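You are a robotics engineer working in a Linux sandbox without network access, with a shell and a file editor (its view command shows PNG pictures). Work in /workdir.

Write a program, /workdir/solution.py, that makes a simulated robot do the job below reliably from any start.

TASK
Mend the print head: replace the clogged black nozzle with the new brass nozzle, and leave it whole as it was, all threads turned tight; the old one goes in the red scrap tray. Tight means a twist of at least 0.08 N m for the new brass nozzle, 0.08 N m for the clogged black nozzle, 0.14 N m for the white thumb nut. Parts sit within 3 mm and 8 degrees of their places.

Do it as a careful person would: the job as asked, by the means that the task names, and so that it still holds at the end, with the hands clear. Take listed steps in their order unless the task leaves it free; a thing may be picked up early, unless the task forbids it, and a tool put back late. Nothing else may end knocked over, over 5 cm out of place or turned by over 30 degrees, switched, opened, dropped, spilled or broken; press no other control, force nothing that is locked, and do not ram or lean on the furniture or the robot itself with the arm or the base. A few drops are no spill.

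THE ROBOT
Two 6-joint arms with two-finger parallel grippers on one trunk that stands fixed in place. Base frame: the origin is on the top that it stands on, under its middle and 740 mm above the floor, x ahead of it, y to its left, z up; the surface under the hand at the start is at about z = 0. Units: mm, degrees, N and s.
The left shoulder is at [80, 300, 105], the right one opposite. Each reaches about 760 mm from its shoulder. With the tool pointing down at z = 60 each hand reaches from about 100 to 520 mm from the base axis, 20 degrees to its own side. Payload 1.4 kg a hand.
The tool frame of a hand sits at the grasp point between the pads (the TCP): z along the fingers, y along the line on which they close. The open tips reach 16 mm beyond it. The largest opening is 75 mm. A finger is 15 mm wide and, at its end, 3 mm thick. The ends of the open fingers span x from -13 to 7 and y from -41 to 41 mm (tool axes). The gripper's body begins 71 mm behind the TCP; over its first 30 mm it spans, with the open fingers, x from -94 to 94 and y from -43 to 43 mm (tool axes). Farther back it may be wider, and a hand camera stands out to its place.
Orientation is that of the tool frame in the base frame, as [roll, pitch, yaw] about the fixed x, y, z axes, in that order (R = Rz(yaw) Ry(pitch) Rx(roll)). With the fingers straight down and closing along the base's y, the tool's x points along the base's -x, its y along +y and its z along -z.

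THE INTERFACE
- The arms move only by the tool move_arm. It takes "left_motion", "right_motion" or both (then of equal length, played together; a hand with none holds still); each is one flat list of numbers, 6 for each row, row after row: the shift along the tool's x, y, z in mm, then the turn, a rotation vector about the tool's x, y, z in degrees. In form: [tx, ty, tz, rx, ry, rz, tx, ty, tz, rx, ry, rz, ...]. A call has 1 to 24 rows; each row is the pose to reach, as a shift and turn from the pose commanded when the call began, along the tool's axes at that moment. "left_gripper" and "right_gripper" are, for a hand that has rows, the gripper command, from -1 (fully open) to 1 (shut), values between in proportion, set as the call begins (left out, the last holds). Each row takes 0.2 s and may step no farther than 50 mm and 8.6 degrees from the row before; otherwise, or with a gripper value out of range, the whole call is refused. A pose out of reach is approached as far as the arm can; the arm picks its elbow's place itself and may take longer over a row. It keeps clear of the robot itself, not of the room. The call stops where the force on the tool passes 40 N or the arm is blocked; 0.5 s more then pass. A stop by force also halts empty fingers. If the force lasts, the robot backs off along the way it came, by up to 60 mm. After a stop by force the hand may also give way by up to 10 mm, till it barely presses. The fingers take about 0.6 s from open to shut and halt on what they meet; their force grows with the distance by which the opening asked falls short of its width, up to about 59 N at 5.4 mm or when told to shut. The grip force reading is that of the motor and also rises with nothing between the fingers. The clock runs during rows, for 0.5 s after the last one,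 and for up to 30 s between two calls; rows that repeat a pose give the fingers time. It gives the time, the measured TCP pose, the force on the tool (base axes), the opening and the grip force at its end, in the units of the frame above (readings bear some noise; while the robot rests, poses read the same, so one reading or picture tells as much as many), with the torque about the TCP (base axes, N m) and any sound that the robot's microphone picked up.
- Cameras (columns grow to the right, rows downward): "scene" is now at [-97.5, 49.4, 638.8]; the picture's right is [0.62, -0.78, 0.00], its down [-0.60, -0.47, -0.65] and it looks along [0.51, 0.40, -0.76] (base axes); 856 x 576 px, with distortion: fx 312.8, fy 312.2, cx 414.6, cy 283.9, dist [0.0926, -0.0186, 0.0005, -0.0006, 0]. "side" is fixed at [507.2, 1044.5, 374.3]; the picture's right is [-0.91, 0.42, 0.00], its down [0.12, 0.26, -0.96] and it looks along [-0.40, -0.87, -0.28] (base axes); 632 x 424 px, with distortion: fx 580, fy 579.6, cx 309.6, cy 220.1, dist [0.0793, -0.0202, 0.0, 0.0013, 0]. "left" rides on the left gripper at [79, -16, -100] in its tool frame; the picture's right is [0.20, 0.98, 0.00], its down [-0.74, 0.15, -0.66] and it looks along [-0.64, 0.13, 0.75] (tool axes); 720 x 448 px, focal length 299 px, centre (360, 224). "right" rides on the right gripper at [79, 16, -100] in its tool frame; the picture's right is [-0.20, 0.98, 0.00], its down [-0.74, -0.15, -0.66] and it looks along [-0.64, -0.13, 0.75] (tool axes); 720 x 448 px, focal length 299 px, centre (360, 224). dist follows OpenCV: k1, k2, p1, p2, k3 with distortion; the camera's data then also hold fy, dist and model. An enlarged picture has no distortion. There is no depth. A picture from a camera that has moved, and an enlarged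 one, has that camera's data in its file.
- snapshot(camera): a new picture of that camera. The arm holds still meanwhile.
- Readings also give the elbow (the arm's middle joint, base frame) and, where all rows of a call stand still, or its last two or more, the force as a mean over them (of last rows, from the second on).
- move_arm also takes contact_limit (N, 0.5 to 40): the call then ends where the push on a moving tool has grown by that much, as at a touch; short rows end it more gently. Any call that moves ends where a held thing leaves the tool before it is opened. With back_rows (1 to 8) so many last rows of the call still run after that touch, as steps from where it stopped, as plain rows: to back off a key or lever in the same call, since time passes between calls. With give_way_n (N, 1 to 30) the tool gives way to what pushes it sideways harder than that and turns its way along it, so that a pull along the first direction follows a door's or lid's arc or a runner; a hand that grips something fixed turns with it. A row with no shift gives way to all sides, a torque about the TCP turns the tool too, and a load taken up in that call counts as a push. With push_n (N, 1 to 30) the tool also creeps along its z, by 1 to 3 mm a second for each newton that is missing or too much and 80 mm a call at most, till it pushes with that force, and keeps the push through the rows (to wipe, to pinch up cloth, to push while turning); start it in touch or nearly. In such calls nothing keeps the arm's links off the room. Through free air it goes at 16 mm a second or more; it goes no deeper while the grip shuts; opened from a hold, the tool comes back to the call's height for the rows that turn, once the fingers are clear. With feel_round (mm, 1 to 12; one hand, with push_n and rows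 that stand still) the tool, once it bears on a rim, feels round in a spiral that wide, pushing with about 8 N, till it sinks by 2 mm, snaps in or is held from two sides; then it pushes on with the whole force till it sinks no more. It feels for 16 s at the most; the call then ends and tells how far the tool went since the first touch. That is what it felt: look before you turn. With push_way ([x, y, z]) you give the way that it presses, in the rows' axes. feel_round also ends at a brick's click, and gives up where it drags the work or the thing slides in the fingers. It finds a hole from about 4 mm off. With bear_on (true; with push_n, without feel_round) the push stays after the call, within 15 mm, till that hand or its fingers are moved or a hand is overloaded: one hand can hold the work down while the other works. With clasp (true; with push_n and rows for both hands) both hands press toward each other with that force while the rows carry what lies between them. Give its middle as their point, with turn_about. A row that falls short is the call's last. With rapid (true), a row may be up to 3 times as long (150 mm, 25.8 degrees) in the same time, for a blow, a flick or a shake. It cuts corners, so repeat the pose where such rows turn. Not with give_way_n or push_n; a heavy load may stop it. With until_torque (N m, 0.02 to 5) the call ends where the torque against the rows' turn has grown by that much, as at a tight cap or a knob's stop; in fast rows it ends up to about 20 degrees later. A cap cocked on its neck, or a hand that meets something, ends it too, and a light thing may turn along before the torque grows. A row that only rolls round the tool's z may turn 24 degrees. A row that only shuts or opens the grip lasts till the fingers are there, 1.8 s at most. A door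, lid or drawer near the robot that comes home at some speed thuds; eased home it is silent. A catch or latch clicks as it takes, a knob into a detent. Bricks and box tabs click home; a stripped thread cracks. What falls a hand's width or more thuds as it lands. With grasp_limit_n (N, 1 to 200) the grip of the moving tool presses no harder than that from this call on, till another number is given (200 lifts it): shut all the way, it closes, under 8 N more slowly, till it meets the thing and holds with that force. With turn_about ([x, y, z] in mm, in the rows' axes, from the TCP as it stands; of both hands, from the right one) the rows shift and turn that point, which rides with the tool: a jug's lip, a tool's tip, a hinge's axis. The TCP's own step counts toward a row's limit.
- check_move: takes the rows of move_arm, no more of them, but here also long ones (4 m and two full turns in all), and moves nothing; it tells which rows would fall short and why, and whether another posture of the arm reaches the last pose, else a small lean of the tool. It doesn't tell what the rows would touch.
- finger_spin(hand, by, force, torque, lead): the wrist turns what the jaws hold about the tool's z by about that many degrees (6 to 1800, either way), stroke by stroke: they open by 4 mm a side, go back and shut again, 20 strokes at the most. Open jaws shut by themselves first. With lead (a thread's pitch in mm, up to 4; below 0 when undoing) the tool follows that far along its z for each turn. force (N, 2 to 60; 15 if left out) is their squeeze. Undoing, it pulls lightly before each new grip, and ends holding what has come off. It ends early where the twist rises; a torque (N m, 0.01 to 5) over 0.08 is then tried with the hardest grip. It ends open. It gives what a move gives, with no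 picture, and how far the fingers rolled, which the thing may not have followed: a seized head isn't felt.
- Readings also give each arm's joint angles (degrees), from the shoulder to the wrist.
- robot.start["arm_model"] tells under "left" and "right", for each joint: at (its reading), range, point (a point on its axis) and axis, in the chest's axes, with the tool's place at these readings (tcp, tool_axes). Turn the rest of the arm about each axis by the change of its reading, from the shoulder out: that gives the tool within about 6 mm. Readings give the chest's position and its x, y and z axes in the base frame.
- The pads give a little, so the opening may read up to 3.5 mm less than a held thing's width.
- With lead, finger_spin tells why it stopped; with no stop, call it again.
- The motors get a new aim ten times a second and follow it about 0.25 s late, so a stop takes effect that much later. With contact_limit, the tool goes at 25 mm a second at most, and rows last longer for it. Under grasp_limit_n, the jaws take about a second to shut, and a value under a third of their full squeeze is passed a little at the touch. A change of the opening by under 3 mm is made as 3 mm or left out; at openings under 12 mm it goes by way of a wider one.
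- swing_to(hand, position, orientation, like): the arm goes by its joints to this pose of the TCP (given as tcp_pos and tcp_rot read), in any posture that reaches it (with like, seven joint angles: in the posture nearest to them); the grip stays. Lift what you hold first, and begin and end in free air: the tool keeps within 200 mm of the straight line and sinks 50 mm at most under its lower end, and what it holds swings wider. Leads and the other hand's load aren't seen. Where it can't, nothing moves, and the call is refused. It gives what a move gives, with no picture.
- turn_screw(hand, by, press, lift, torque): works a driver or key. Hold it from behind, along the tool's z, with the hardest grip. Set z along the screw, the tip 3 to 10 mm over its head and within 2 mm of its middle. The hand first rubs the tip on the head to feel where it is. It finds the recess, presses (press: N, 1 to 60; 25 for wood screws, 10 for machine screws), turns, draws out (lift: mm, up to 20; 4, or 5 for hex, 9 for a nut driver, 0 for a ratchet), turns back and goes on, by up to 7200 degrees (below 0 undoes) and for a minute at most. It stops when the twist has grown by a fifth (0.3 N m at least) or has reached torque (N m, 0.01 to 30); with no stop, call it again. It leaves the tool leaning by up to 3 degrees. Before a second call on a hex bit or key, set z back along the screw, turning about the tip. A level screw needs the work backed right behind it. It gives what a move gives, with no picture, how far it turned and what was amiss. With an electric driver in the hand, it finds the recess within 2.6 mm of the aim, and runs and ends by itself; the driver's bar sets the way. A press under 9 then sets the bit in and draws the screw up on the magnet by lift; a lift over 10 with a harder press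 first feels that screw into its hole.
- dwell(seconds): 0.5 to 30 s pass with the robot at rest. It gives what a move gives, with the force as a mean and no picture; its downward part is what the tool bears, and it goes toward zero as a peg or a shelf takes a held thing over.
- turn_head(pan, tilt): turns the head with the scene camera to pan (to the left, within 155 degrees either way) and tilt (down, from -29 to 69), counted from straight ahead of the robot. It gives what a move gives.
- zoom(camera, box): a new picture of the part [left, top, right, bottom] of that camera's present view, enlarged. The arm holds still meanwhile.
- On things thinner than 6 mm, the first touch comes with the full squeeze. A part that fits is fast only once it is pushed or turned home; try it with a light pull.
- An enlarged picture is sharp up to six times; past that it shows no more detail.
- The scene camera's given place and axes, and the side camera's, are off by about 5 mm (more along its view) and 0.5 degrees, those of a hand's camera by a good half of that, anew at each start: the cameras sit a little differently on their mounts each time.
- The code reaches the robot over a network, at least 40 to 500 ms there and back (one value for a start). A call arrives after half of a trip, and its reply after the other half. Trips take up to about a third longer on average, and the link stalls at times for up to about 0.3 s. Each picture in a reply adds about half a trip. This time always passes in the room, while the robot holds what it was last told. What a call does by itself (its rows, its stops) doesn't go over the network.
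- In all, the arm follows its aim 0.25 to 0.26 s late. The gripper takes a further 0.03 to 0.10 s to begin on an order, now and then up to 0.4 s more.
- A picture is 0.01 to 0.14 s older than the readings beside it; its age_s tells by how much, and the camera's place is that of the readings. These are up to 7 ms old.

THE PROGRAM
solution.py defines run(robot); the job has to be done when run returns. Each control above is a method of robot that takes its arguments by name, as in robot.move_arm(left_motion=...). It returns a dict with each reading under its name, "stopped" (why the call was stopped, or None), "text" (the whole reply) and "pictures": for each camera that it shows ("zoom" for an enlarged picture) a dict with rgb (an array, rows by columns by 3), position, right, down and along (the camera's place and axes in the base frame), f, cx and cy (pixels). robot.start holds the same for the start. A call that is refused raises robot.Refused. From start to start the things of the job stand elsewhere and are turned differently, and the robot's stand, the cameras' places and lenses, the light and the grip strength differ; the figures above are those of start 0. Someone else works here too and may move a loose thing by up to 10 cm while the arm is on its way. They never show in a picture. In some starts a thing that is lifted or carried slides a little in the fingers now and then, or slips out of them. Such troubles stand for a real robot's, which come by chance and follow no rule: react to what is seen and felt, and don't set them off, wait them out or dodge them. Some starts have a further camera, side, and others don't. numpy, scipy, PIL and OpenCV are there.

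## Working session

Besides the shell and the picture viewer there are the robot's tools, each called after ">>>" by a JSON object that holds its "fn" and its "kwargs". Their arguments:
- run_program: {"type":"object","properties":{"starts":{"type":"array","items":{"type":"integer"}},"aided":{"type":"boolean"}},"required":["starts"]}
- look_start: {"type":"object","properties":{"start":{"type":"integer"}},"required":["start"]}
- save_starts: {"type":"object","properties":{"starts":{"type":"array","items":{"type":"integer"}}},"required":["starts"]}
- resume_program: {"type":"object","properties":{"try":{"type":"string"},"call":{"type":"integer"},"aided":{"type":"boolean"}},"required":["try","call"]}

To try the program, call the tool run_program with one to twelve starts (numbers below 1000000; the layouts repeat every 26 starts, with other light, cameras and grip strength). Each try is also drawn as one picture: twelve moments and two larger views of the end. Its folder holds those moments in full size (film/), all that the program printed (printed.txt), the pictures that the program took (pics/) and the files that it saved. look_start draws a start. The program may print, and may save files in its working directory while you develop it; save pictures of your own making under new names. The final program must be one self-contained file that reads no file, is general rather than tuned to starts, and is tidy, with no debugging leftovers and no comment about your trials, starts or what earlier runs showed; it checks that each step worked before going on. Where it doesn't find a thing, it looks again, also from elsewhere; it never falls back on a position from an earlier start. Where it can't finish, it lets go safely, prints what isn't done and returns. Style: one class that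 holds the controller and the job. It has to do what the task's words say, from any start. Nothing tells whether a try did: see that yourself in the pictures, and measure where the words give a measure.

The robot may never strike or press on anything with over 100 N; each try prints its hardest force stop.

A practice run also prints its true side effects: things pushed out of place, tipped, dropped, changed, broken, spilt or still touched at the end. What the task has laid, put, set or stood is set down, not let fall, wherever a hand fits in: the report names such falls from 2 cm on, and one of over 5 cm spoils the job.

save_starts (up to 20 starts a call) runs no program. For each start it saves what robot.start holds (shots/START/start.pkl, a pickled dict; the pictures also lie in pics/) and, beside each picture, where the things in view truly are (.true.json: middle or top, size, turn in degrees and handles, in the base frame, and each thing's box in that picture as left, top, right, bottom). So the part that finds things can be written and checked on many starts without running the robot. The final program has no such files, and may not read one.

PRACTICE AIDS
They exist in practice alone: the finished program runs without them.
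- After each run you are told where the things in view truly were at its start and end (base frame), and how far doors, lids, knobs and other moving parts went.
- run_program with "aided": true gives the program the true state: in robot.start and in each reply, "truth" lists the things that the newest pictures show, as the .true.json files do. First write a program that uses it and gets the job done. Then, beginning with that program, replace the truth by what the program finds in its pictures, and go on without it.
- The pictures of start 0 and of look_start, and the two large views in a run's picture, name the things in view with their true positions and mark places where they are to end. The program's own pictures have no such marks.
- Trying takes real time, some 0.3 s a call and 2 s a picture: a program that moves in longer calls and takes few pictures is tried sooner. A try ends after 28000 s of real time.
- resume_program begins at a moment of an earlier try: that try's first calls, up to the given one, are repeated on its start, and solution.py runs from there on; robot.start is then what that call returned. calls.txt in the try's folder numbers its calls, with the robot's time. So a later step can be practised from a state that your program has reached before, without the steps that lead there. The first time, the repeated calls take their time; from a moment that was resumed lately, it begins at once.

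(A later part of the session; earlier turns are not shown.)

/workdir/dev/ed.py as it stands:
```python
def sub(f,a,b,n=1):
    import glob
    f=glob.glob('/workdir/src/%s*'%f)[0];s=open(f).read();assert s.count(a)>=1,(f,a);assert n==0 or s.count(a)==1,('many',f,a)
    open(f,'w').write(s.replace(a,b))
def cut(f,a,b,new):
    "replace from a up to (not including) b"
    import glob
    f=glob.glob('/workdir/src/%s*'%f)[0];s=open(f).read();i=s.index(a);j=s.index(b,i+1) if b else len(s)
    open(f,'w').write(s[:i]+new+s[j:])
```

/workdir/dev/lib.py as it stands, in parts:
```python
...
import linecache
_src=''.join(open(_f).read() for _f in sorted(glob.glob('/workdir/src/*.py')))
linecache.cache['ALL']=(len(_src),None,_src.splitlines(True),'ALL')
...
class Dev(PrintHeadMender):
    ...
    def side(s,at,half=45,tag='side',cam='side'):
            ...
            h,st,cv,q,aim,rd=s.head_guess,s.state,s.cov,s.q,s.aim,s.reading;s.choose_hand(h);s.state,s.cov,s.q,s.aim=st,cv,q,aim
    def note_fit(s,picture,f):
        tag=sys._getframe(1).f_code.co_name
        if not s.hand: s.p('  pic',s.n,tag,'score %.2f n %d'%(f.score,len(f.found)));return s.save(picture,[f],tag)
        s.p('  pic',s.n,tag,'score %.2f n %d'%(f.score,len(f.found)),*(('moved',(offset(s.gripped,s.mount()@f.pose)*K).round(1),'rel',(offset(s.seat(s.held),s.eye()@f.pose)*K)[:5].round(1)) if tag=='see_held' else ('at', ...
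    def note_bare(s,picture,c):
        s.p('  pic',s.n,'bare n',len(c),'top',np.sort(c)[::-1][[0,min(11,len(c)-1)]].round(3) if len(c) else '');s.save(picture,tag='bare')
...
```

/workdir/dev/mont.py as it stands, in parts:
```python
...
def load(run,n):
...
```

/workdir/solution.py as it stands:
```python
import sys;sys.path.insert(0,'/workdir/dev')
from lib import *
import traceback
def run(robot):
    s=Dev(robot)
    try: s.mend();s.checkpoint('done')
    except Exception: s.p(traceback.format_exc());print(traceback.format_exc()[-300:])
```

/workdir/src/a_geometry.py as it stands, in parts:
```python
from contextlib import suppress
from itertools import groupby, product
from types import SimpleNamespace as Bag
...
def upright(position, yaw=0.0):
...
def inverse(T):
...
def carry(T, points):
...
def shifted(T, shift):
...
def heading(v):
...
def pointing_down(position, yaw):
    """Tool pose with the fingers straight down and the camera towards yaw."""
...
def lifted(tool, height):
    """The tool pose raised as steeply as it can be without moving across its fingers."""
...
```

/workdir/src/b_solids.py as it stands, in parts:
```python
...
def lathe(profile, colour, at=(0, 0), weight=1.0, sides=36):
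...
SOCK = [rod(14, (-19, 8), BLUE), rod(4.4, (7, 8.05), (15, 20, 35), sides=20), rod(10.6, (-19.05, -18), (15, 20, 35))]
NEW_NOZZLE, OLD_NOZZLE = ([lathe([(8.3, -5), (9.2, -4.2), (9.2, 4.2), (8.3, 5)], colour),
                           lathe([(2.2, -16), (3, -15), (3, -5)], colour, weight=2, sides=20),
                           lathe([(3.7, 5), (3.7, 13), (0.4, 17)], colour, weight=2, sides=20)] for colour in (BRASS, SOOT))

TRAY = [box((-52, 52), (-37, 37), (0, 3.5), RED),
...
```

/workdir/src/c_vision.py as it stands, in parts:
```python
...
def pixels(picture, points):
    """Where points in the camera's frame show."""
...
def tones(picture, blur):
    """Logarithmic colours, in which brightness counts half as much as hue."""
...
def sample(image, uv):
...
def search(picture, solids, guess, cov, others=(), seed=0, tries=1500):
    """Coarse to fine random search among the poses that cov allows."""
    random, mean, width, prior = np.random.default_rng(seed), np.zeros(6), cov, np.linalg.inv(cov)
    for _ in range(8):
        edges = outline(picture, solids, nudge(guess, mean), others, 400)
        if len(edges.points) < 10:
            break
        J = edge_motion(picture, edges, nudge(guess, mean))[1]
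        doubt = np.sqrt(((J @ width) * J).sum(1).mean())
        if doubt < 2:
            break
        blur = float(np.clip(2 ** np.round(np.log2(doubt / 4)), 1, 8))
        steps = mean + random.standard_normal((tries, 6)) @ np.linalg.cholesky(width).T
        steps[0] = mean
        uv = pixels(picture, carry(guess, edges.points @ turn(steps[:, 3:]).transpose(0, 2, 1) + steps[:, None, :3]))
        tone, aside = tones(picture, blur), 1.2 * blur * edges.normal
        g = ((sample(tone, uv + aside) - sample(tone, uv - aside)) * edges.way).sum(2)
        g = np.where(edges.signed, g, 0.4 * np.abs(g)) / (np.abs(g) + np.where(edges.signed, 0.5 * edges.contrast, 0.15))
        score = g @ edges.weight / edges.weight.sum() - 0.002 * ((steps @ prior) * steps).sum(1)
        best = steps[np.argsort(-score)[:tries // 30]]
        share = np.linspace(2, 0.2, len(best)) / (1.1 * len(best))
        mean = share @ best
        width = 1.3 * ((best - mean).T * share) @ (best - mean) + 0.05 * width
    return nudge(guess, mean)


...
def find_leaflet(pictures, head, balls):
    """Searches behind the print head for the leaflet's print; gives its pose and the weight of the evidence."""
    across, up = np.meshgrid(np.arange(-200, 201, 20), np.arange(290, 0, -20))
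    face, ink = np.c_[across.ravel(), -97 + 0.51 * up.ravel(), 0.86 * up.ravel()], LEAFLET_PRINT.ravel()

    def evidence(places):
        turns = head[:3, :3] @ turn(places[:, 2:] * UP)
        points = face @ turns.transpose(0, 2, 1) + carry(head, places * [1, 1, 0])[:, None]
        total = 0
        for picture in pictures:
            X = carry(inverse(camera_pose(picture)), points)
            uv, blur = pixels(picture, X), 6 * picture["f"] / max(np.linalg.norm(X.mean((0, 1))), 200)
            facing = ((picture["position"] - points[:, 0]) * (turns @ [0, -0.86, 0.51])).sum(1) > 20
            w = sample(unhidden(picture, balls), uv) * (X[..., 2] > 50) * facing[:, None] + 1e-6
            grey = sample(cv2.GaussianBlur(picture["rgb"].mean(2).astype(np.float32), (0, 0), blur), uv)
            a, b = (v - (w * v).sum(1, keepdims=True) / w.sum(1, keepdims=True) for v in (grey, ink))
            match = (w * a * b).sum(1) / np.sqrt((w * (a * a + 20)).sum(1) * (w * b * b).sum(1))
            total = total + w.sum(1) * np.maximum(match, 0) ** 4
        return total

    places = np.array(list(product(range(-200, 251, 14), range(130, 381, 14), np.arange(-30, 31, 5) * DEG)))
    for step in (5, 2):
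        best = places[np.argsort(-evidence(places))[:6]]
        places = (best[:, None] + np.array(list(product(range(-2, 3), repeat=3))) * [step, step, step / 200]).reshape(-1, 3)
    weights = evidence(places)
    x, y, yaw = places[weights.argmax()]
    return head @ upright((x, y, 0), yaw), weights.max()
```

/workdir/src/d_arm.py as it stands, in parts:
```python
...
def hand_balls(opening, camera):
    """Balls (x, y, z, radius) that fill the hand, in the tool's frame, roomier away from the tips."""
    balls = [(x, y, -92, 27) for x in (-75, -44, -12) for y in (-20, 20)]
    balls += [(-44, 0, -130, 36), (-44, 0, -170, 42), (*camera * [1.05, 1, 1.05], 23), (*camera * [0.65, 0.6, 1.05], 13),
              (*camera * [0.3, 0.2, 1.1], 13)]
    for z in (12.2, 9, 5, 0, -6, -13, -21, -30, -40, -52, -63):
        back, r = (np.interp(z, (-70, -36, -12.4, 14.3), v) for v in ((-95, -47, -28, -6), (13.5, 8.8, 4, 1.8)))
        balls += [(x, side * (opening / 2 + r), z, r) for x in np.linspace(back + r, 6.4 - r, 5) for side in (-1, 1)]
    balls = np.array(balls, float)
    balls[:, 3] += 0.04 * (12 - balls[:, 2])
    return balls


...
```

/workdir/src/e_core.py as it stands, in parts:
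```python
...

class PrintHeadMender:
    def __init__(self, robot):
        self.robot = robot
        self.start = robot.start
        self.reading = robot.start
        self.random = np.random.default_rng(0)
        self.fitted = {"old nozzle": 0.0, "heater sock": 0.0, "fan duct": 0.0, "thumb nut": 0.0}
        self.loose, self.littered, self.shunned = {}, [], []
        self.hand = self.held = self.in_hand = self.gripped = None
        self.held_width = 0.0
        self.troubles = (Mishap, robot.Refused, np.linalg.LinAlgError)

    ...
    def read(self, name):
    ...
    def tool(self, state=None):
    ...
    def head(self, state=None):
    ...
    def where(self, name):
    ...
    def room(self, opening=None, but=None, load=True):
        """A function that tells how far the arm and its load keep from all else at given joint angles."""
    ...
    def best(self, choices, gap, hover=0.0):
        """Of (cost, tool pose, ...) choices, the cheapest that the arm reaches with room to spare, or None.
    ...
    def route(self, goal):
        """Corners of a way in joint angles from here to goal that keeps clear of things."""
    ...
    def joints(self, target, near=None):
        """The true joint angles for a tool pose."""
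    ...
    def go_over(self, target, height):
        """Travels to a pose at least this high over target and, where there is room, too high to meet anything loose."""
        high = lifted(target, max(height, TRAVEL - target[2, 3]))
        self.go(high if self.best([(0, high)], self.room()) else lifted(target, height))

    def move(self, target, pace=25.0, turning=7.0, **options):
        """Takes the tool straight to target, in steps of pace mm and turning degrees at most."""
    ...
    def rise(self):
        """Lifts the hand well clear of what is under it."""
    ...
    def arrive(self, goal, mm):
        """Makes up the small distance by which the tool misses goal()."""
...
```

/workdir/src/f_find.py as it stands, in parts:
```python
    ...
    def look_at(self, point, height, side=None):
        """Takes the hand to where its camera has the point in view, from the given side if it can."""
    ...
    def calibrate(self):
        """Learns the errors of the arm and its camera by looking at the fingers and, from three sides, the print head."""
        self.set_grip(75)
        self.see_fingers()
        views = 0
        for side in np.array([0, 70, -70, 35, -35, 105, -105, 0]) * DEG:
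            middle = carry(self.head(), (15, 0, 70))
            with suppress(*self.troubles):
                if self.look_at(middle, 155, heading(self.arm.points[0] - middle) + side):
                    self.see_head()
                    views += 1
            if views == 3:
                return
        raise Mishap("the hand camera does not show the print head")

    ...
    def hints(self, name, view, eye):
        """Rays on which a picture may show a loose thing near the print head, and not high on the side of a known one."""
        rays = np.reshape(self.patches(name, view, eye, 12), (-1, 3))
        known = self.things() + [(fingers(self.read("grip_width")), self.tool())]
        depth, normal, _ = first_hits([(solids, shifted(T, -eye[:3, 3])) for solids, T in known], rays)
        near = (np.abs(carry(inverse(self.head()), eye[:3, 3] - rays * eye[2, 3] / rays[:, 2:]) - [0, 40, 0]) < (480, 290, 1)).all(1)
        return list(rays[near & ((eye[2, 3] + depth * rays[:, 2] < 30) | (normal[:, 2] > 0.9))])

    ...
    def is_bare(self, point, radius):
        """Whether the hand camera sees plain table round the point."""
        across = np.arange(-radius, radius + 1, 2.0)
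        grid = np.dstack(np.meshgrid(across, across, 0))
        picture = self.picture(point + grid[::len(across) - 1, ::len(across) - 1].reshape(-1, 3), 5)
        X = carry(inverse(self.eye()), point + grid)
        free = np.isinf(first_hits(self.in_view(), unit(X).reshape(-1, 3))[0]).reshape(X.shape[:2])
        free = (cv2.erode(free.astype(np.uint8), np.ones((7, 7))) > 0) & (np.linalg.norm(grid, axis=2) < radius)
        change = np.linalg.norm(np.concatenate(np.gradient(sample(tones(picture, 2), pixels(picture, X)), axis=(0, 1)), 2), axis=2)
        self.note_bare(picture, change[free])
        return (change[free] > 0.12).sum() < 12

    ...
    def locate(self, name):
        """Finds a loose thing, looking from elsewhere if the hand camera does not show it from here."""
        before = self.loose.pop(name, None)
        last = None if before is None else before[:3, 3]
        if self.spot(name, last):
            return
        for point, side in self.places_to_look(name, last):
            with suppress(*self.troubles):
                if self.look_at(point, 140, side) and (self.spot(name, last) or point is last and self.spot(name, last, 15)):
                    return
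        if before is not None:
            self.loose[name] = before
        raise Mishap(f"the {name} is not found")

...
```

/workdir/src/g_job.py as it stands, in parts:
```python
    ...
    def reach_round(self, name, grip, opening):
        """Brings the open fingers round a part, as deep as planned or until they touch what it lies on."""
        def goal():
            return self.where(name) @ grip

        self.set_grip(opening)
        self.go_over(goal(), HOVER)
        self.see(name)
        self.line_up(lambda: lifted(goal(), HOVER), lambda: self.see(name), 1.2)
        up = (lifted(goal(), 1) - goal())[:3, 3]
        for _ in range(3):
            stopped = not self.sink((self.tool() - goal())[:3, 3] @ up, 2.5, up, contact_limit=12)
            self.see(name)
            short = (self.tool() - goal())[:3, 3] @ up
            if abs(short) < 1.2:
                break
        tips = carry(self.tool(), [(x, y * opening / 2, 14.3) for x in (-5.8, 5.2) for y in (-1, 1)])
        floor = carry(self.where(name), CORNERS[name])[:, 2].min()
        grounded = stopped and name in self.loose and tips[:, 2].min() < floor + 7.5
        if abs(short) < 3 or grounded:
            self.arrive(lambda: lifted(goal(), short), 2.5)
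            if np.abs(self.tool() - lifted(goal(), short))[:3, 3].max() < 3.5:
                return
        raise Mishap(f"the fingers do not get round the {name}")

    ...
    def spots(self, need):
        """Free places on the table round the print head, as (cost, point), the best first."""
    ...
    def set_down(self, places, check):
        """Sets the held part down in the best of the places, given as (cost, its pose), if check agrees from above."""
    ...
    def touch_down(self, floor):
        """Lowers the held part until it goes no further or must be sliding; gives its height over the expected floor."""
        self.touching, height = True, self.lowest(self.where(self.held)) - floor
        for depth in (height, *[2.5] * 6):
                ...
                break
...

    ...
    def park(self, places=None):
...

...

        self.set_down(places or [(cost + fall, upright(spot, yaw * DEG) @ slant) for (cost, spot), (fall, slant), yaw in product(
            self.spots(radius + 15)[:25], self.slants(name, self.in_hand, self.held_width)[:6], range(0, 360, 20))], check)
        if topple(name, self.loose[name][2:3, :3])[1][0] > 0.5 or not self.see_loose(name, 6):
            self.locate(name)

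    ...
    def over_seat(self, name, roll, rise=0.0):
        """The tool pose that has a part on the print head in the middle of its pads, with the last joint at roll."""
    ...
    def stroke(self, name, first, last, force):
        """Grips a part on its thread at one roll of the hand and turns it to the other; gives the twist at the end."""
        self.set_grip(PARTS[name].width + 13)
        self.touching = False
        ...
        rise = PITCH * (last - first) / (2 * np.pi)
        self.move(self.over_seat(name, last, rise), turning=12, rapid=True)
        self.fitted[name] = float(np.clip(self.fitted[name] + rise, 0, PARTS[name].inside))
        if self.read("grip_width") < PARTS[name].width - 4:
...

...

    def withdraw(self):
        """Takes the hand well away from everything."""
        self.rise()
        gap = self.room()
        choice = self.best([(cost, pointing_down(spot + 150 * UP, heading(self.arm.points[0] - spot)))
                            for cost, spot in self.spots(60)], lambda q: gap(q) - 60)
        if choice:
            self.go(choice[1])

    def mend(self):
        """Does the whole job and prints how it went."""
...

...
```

View /workdir/v/a.png

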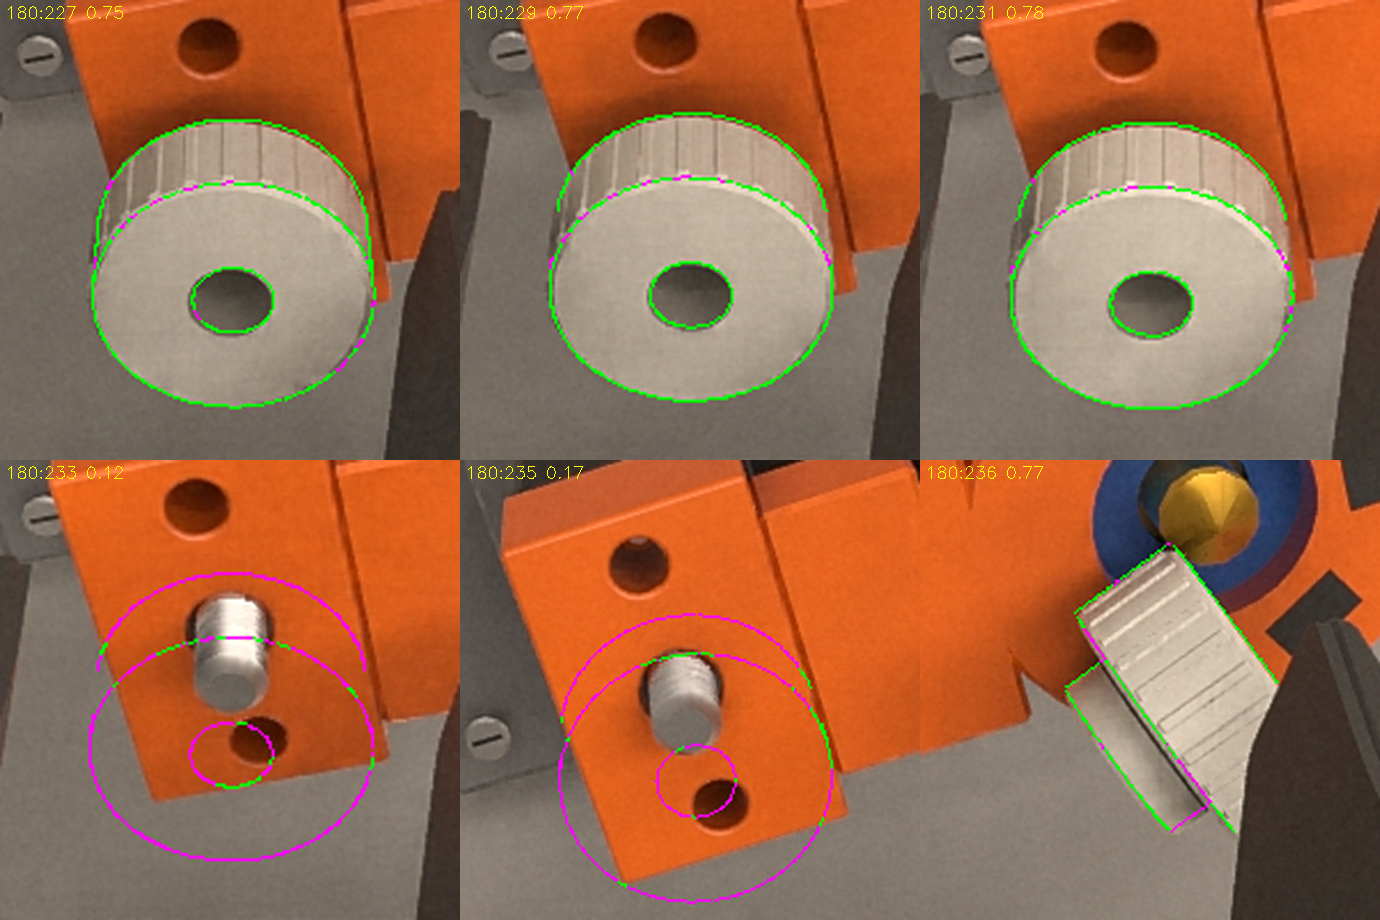

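```bash
cd /workdir; python3 - <<'E'
import sys;sys.path.insert(0,'dev')
from ed import *
sub('g_job','''        self.move(self.over_seat(name, last, rise), turning=12, rapid=True)
        self.fitted''','''        catching = last < first and self.fitted[name] > 2.5
        self.move(shifted(self.over_seat(name, last, rise), -4 * catching * UP), turning=12, rapid=True)
        self.fitted''')
sub('g_job','''        """Grips a part on its thread at one roll of the hand and turns it to the other; gives the twist at the end."""''',
'''        """Grips a part on its thread at one roll of the hand and turns it to the other; gives the twist at the end.
        A part that may not have caught its thread yet is pushed down lightly."""''')
sub('g_job','''self.arrive(lambda: lifted(goal(), short), 2.5)''','''self.arrive(lambda: lifted(goal(), short + 2 * stopped), 2.5)''')
cut('g_job','    def withdraw(self):','    def mend(self):','''    def withdraw(self):
        """Takes the hand well away from everything: over a free piece of the table, or else straight up."""
        self.rise()
        gap = self.room()
        choice = self.best([(cost, pointing_down(spot + 150 * UP, heading(self.arm.points[0] - spot)))
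                            for cost, spot in self.spots(80)], lambda q: gap(q) - 25)
        self.go(choice[1] if choice else lifted(self.tool(), 60))

''')
sub('e_core','np.linalg.LinAlgError)','ValueError)')
E
cat > dev/build.py <<'E'
import glob,re,sys
s=''.join(open(f).read() for f in sorted(glob.glob('/workdir/src/*.py')))
s=re.sub(r'    def note_(fit|bare)\(self.*\n        pass\n\n','',s)
s=re.sub(r' *self\.note_(fit|bare)\(.*\n','',s)
assert 'note_fit' not in s and 'note_bare' not in s
open(sys.argv[1] if sys.argv[1:] else '/workdir/solution.py','w').write(s)
E
python3 dev/build.py /tmp/final.py; awk 'length>120{print FILENAME": "FNR": "length}' src/*.py; python3 -m pyflakes /tmp/final.py 2>&1 | head
cat > dev/t40.py <<'E'
import sys;sys.path.insert(0,'/workdir/dev')
from lib import *
class R:
    Refused=KeyError;start={}
for f in sorted(glob.glob('/workdir/runs/03[79]_*/ck_done.pkl')):
    s=PrintHeadMender(R);vars(s).update(pickle.load(open(f,'rb')))
    out=[]
    s.rise=lambda:None
    def go(T):
        w=s.route(s.joints(T));out.append((carry(inverse(s.head()),T[:3,3]).round(),len(w),round(s.room()(s.joints(T)))))
    s.go=go
    try: s.withdraw()
    except Exception as e: out.append(repr(e))
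    print(f.split('/')[-2],out)
E
python3 dev/t40.py
```

```text
src/b_solids.py: 82: 124
src/b_solids.py: 94: 126
src/c_vision.py: 150: 121
src/c_vision.py: 270: 124
src/d_arm.py: 61: 121
src/e_core.py: 401: 121
src/f_find.py: 64: 122
src/f_find.py: 85: 122
src/f_find.py: 89: 133
src/f_find.py: 141: 131
src/f_find.py: 170: 125
src/g_job.py: 152: 121
src/g_job.py: 187: 129
src/g_job.py: 188: 123
python3.13: No module named pyflakesTraceback (most recent call last):
  File "/workdir/dev/t40.py", line 6, in <module>
    s=PrintHeadMender(R);vars(s).update(pickle.load(open(f,'rb')))
                                        ~~~~~~~~~~~^^^^^^^^^^^^^^
AttributeError: Can't get attribute 'Refused' on <module '__main__' from '/workdir/dev/t40.py'>
```

```bash
cd /workdir; sed -i 's/^class R:/class Refused(Exception): pass\nclass R:/' dev/t40.py; python3 dev/t40.py 2>&1 | tail -25
```

```text
037_start130 [(array([-140.,  -60.,  150.]), 1, 37)]
037_start135 [(array([-120.,  100.,  150.]), 1, 46)]
037_start136 [(array([-140.,   40.,  150.]), 1, 46)]
037_start138 [(array([-240.,  140.,  150.]), 1, 45)]
037_start145 [(array([140., 100., 150.]), 1, 47)]
037_start146 [(array([-100., -120.,  150.]), 1, 45)]
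037_start147 [(array([-140.,   80.,  150.]), 1, 47)]
037_start151 [(array([-240.,  100.,  150.]), 1, 46)]
037_start152 [(array([-100.,  120.,  150.]), 1, 45)]
037_start153 [(array([-140.,   40.,  150.]), 1, 46)]
037_start155 [(array([-140.,   -0.,  150.]), 1, 35)]
039_start156 [(array([-139.,   60.,  150.]), 1, 47)]
039_start157 [(array([120., 120., 150.]), 1, 46)]
039_start158 [(array([-140.,   80.,  150.]), 1, 47)]
039_start159 [(array([-139.,   80.,  151.]), 1, 46)]
039_start160 [(array([ 41.,  -1., 200.]), 1, 47)]
039_start167 [(array([-100.,  120.,  150.]), 1, 47)]
039_start169 [(array([-139.,   60.,  150.]), 1, 47)]
039_start175 [(array([ 260., -120.,  150.]), 1, 46)]
039_start176 [(array([ 120., -120.,  150.]), 1, 46)]
039_start178 [(array([-100.,  120.,  150.]), 1, 45)]
039_start180 [(array([-140.,   20.,  150.]), 1, 46)]
```

```bash
cd /workdir; python3 - <<'E'
import sys;sys.path.insert(0,'dev')
from ed import *
sub('a_geo','from contextlib import suppress\n','''"""Mends the print head with one arm.

The thumb nut, the fan duct and the heater sock come off and are laid aside, the clogged nozzle goes in the
scrap tray, the brass one is screwed in, and the rest goes back on in reverse order. Things are found by fitting
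their shapes to pictures; each picture of the hand camera also corrects what the arm's motors read.
"""
from contextlib import suppress
''')
sub('b_sol','''NEW_NOZZLE, OLD_NOZZLE = ([lathe([(8.3, -5), (9.2, -4.2), (9.2, 4.2), (8.3, 5)], colour),
                           lathe([(2.2, -16), (3, -15), (3, -5)], colour, weight=2, sides=20),
                           lathe([(3.7, 5), (3.7, 13), (0.4, 17)], colour, weight=2, sides=20)] for colour in (BRASS, SOOT))''',
'''NEW_NOZZLE, OLD_NOZZLE = ([lathe([(8.3, -5), (9.2, -4.2), (9.2, 4.2), (8.3, 5)], colour),
                           lathe([(2.2, -16), (3, -15), (3, -5)], colour, weight=2, sides=20),
                           lathe([(3.7, 5), (3.7, 13), (0.4, 17)], colour, weight=2, sides=20)]
                          for colour in (BRASS, SOOT))''')
sub('b_sol','''    677777672318842222227 785577730006842233427 667787310013642122327 644487654223753333337 655477777766777777788""".split()])''',
'''    677777672318842222227 785577730006842233427 667787310013642122327 644487654223753333337 655477777766777777788
    """.split()])''')
sub('c_vis','''        g = np.where(edges.signed, g, 0.4 * np.abs(g)) / (np.abs(g) + np.where(edges.signed, 0.5 * edges.contrast, 0.15))
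''','''        full = np.where(edges.signed, 0.5 * edges.contrast, 0.15)
        g = np.where(edges.signed, g, 0.4 * np.abs(g)) / (np.abs(g) + full)
''')
sub('c_vis','''    for step in (5, 2):
        best = places[np.argsort(-evidence(places))[:6]]
        places = (best[:, None] + np.array(list(product(range(-2, 3), repeat=3))) * [step, step, step / 200]).reshape(-1, 3)
''','''    around = np.array(list(product(range(-2, 3), repeat=3))) * [1, 1, 1 / 200]
    for step in (5, 2):
        best = places[np.argsort(-evidence(places))[:6]]
        places = (best[:, None] + step * around).reshape(-1, 3)
''')
sub('d_arm','''    balls += [(-44, 0, -130, 36), (-44, 0, -170, 42), (*camera * [1.05, 1, 1.05], 23), (*camera * [0.65, 0.6, 1.05], 13),
              (*camera * [0.3, 0.2, 1.1], 13)]
''','''    balls += [(-44, 0, -130, 36), (-44, 0, -170, 42), (*camera * [1.05, 1, 1.05], 23),
              (*camera * [0.65, 0.6, 1.05], 13), (*camera * [0.3, 0.2, 1.1], 13)]
''')
sub('e_core','''"""Travels to a pose at least this high over target and, where there is room, too high to meet anything loose."""''',
'''"""Travels to a pose at least this high over target and, where there is room, above all that lies loose."""''')
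sub('f_find','''"""Learns the errors of the arm and its camera by looking at the fingers and, from three sides, the print head."""''',
'''"""Learns the errors of the arm and its camera from the fingers and from three views of the print head."""''')
sub('f_find','''"""Rays on which a picture may show a loose thing near the print head, and not high on the side of a known one."""''',
'''"""Rays on which a picture may show a loose thing near the print head; none meets a known one's high side."""''')
sub('f_find','''        near = (np.abs(carry(inverse(self.head()), eye[:3, 3] - rays * eye[2, 3] / rays[:, 2:]) - [0, 40, 0]) < (480, 290, 1)).all(1)
''','''        on_table = carry(inverse(self.head()), eye[:3, 3] - rays * eye[2, 3] / rays[:, 2:])
        near = (np.abs(on_table[:, :2] - [0, 40]) < (480, 290)).all(1)
''')
sub('f_find','''        change = np.linalg.norm(np.concatenate(np.gradient(sample(tones(picture, 2), pixels(picture, X)), axis=(0, 1)), 2), axis=2)
''','''        change = np.linalg.norm(np.gradient(sample(tones(picture, 2), pixels(picture, X)), axis=(0, 1)), axis=(0, 3))
''')
sub('f_find','''                if self.look_at(point, 140, side) and (self.spot(name, last) or point is last and self.spot(name, last, 15)):
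                    return
''','''                if self.look_at(point, 140, side):
                    if self.spot(name, last) or point is last and self.spot(name, last, 15):
                        return
''')
sub('g_job','''"""Lowers the held part until it goes no further or must be sliding; gives its height over the expected floor."""''',
'''"""Lowers the held part until it goes no further or must be sliding; gives its height over the floor."""''')
sub('g_job','''        self.set_down(places or [(cost + fall, upright(spot, yaw * DEG) @ slant) for (cost, spot), (fall, slant), yaw in product(
            self.spots(radius + 15)[:25], self.slants(name, self.in_hand, self.held_width)[:6], range(0, 360, 20))], check)
''','''        if not places:
            spots, slants = self.spots(radius + 15)[:25], self.slants(name, self.in_hand, self.held_width)[:6]
            places = [(cost + fall, upright(spot, yaw * DEG) @ slant)
                      for (cost, spot), (fall, slant), yaw in product(spots, slants, range(0, 360, 20))]
        self.set_down(places, check)
''')
sub('e_core','''class PrintHeadMender:
''','''class PrintHeadMender:
    """Controls the arm on the print head's side, keeps track of the parts, and does the job."""

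''')
E
awk 'length>120{print FILENAME": "FNR": "length}' src/*.py; python3 dev/build.py; python3 - <<'E'
import ast,builtins
src=open('/workdir/solution.py').read();t=ast.parse(src)
names=[n.id for n in ast.walk(t) if isinstance(n,ast.Name) and isinstance(n.ctx,ast.Load)]
attrs=[n.attr for n in ast.walk(t) if isinstance(n,ast.Attribute)]
for n in ast.walk(t):
    if isinstance(n,ast.FunctionDef) and n.name not in names+attrs: print('unused def',n.name)
for n in t.body:
    if isinstance(n,ast.Assign):
        for x in ast.walk(n):
            if isinstance(x,ast.Name) and isinstance(x.ctx,ast.Store) and x.id not in names: print('unused',x.id)
import solution
print(len(src.splitlines()),'lines'); print([w for w in('open(','pickle','truth','start 0','debug') if w in src])
E
cp solution.py dev/final_040.py
```

```text
src/b_solids.py: 95: 126
src/c_vision.py: 150: 121
src/c_vision.py: 270: 124
src/d_arm.py: 61: 121
src/e_core.py: 401: 121
src/f_find.py: 64: 122
src/f_find.py: 85: 122
src/f_find.py: 89: 133
src/f_find.py: 141: 131
src/f_find.py: 170: 125
src/g_job.py: 152: 121
src/g_job.py: 187: 129
src/g_job.py: 188: 123
unused def __init__
1740 lines
[]Traceback (most recent call last):
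  File "<stdin>", line 18, in <module>
  File "/workdir/dev/ed.py", line 3, in sub
    f=glob.glob('/workdir/src/%s*'%f)[0];s=open(f).read();assert s.count(a)>=1,(f,a);assert n==0 or s.count(a)==1,('many',f,a)
                                                                 ^^^^^^^^^^^^^
AssertionError: ('/workdir/src/b_solids.py', '    677777672318842222227 785577730006842233427 667787310013642122327 644487654223753333337 655477777766777777788""".split()])')
```

```bash
cd /workdir; python3 - <<'E'
import sys;sys.path.insert(0,'dev')
from ed import *
sub('b_sol','''655477777766777777788""".split()])''','''655477777766777777788
    """.split()])''')
sub('c_vis','''        g = np.where(edges.signed, g, 0.4 * np.abs(g)) / (np.abs(g) + np.where(edges.signed, 0.5 * edges.contrast, 0.15))
''','''        full = np.where(edges.signed, 0.5 * edges.contrast, 0.15)
        g = np.where(edges.signed, g, 0.4 * np.abs(g)) / (np.abs(g) + full)
''')
sub('c_vis','''    for step in (5, 2):
        best = places[np.argsort(-evidence(places))[:6]]
        places = (best[:, None] + np.array(list(product(range(-2, 3), repeat=3))) * [step, step, step / 200]).reshape(-1, 3)
''','''    around = np.array(list(product(range(-2, 3), repeat=3))) * [1, 1, 1 / 200]
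    for step in (5, 2):
        best = places[np.argsort(-evidence(places))[:6]]
        places = (best[:, None] + step * around).reshape(-1, 3)
''')
sub('d_arm','''    balls += [(-44, 0, -130, 36), (-44, 0, -170, 42), (*camera * [1.05, 1, 1.05], 23), (*camera * [0.65, 0.6, 1.05], 13),
              (*camera * [0.3, 0.2, 1.1], 13)]
''','''    balls += [(-44, 0, -130, 36), (-44, 0, -170, 42), (*camera * [1.05, 1, 1.05], 23),
              (*camera * [0.65, 0.6, 1.05], 13), (*camera * [0.3, 0.2, 1.1], 13)]
''')
sub('e_core','''"""Travels to a pose at least this high over target and, where there is room, too high to meet anything loose."""''',
'''"""Travels to a pose at least this high over target and, where there is room, above all that lies loose."""''')
sub('f_find','''"""Learns the errors of the arm and its camera by looking at the fingers and, from three sides, the print head."""''',
'''"""Learns the errors of the arm and its camera from the fingers and from three views of the print head."""''')
sub('f_find','''"""Rays on which a picture may show a loose thing near the print head, and not high on the side of a known one."""''',
'''"""Rays on which a picture may show a loose thing near the print head; none meets a known one's high side."""''')
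sub('f_find','''        near = (np.abs(carry(inverse(self.head()), eye[:3, 3] - rays * eye[2, 3] / rays[:, 2:]) - [0, 40, 0]) < (480, 290, 1)).all(1)
''','''        on_table = carry(inverse(self.head()), eye[:3, 3] - rays * eye[2, 3] / rays[:, 2:])
        near = (np.abs(on_table[:, :2] - [0, 40]) < (480, 290)).all(1)
''')
sub('f_find','''        change = np.linalg.norm(np.concatenate(np.gradient(sample(tones(picture, 2), pixels(picture, X)), axis=(0, 1)), 2), axis=2)
''','''        change = np.linalg.norm(np.gradient(sample(tones(picture, 2), pixels(picture, X)), axis=(0, 1)), axis=(0, 3))
''')
sub('f_find','''                if self.look_at(point, 140, side) and (self.spot(name, last) or point is last and self.spot(name, last, 15)):
                    return
''','''                if self.look_at(point, 140, side):
                    if self.spot(name, last) or point is last and self.spot(name, last, 15):
                        return
''')
sub('g_job','''"""Lowers the held part until it goes no further or must be sliding; gives its height over the expected floor."""''',
'''"""Lowers the held part until it goes no further or must be sliding; gives its height over the floor."""''')
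sub('g_job','''        self.set_down(places or [(cost + fall, upright(spot, yaw * DEG) @ slant) for (cost, spot), (fall, slant), yaw in product(
            self.spots(radius + 15)[:25], self.slants(name, self.in_hand, self.held_width)[:6], range(0, 360, 20))], check)
''','''        if not places:
            spots, slants = self.spots(radius + 15)[:25], self.slants(name, self.in_hand, self.held_width)[:6]
            places = [(cost + fall, upright(spot, yaw * DEG) @ slant)
                      for (cost, spot), (fall, slant), yaw in product(spots, slants, range(0, 360, 20))]
        self.set_down(places, check)
''')
sub('e_core','''class PrintHeadMender:
''','''class PrintHeadMender:
    """Controls the arm on the print head's side, keeps track of the parts, and does the job."""

''')
E
awk 'length>120{print FILENAME": "FNR": "length}' src/*.py; python3 dev/build.py; python3 -c "
import solution as s;print(s.LEAFLET_PRINT.shape)
import numpy as np
x=np.random.rand(5,6,3);print(np.allclose(np.linalg.norm(np.gradient(x,axis=(0,1)),axis=(0,3)),np.linalg.norm(np.concatenate(np.gradient(x,axis=(0,1)),2),axis=2)))"; cp solution.py dev/final_040.py; head -12 solution.py
```

```text
(15, 21)
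True
"""Mends the print head with one arm.

The thumb nut, the fan duct and the heater sock come off and are laid aside, the clogged nozzle goes in the
scrap tray, the brass one is screwed in, and the rest goes back on in reverse order. Things are found by fitting
their shapes to pictures; each picture of the hand camera also corrects what the arm's motors read.
"""
from contextlib import suppress
from itertools import groupby, product
from types import SimpleNamespace as Bag

import cv2
import numpy as np
```

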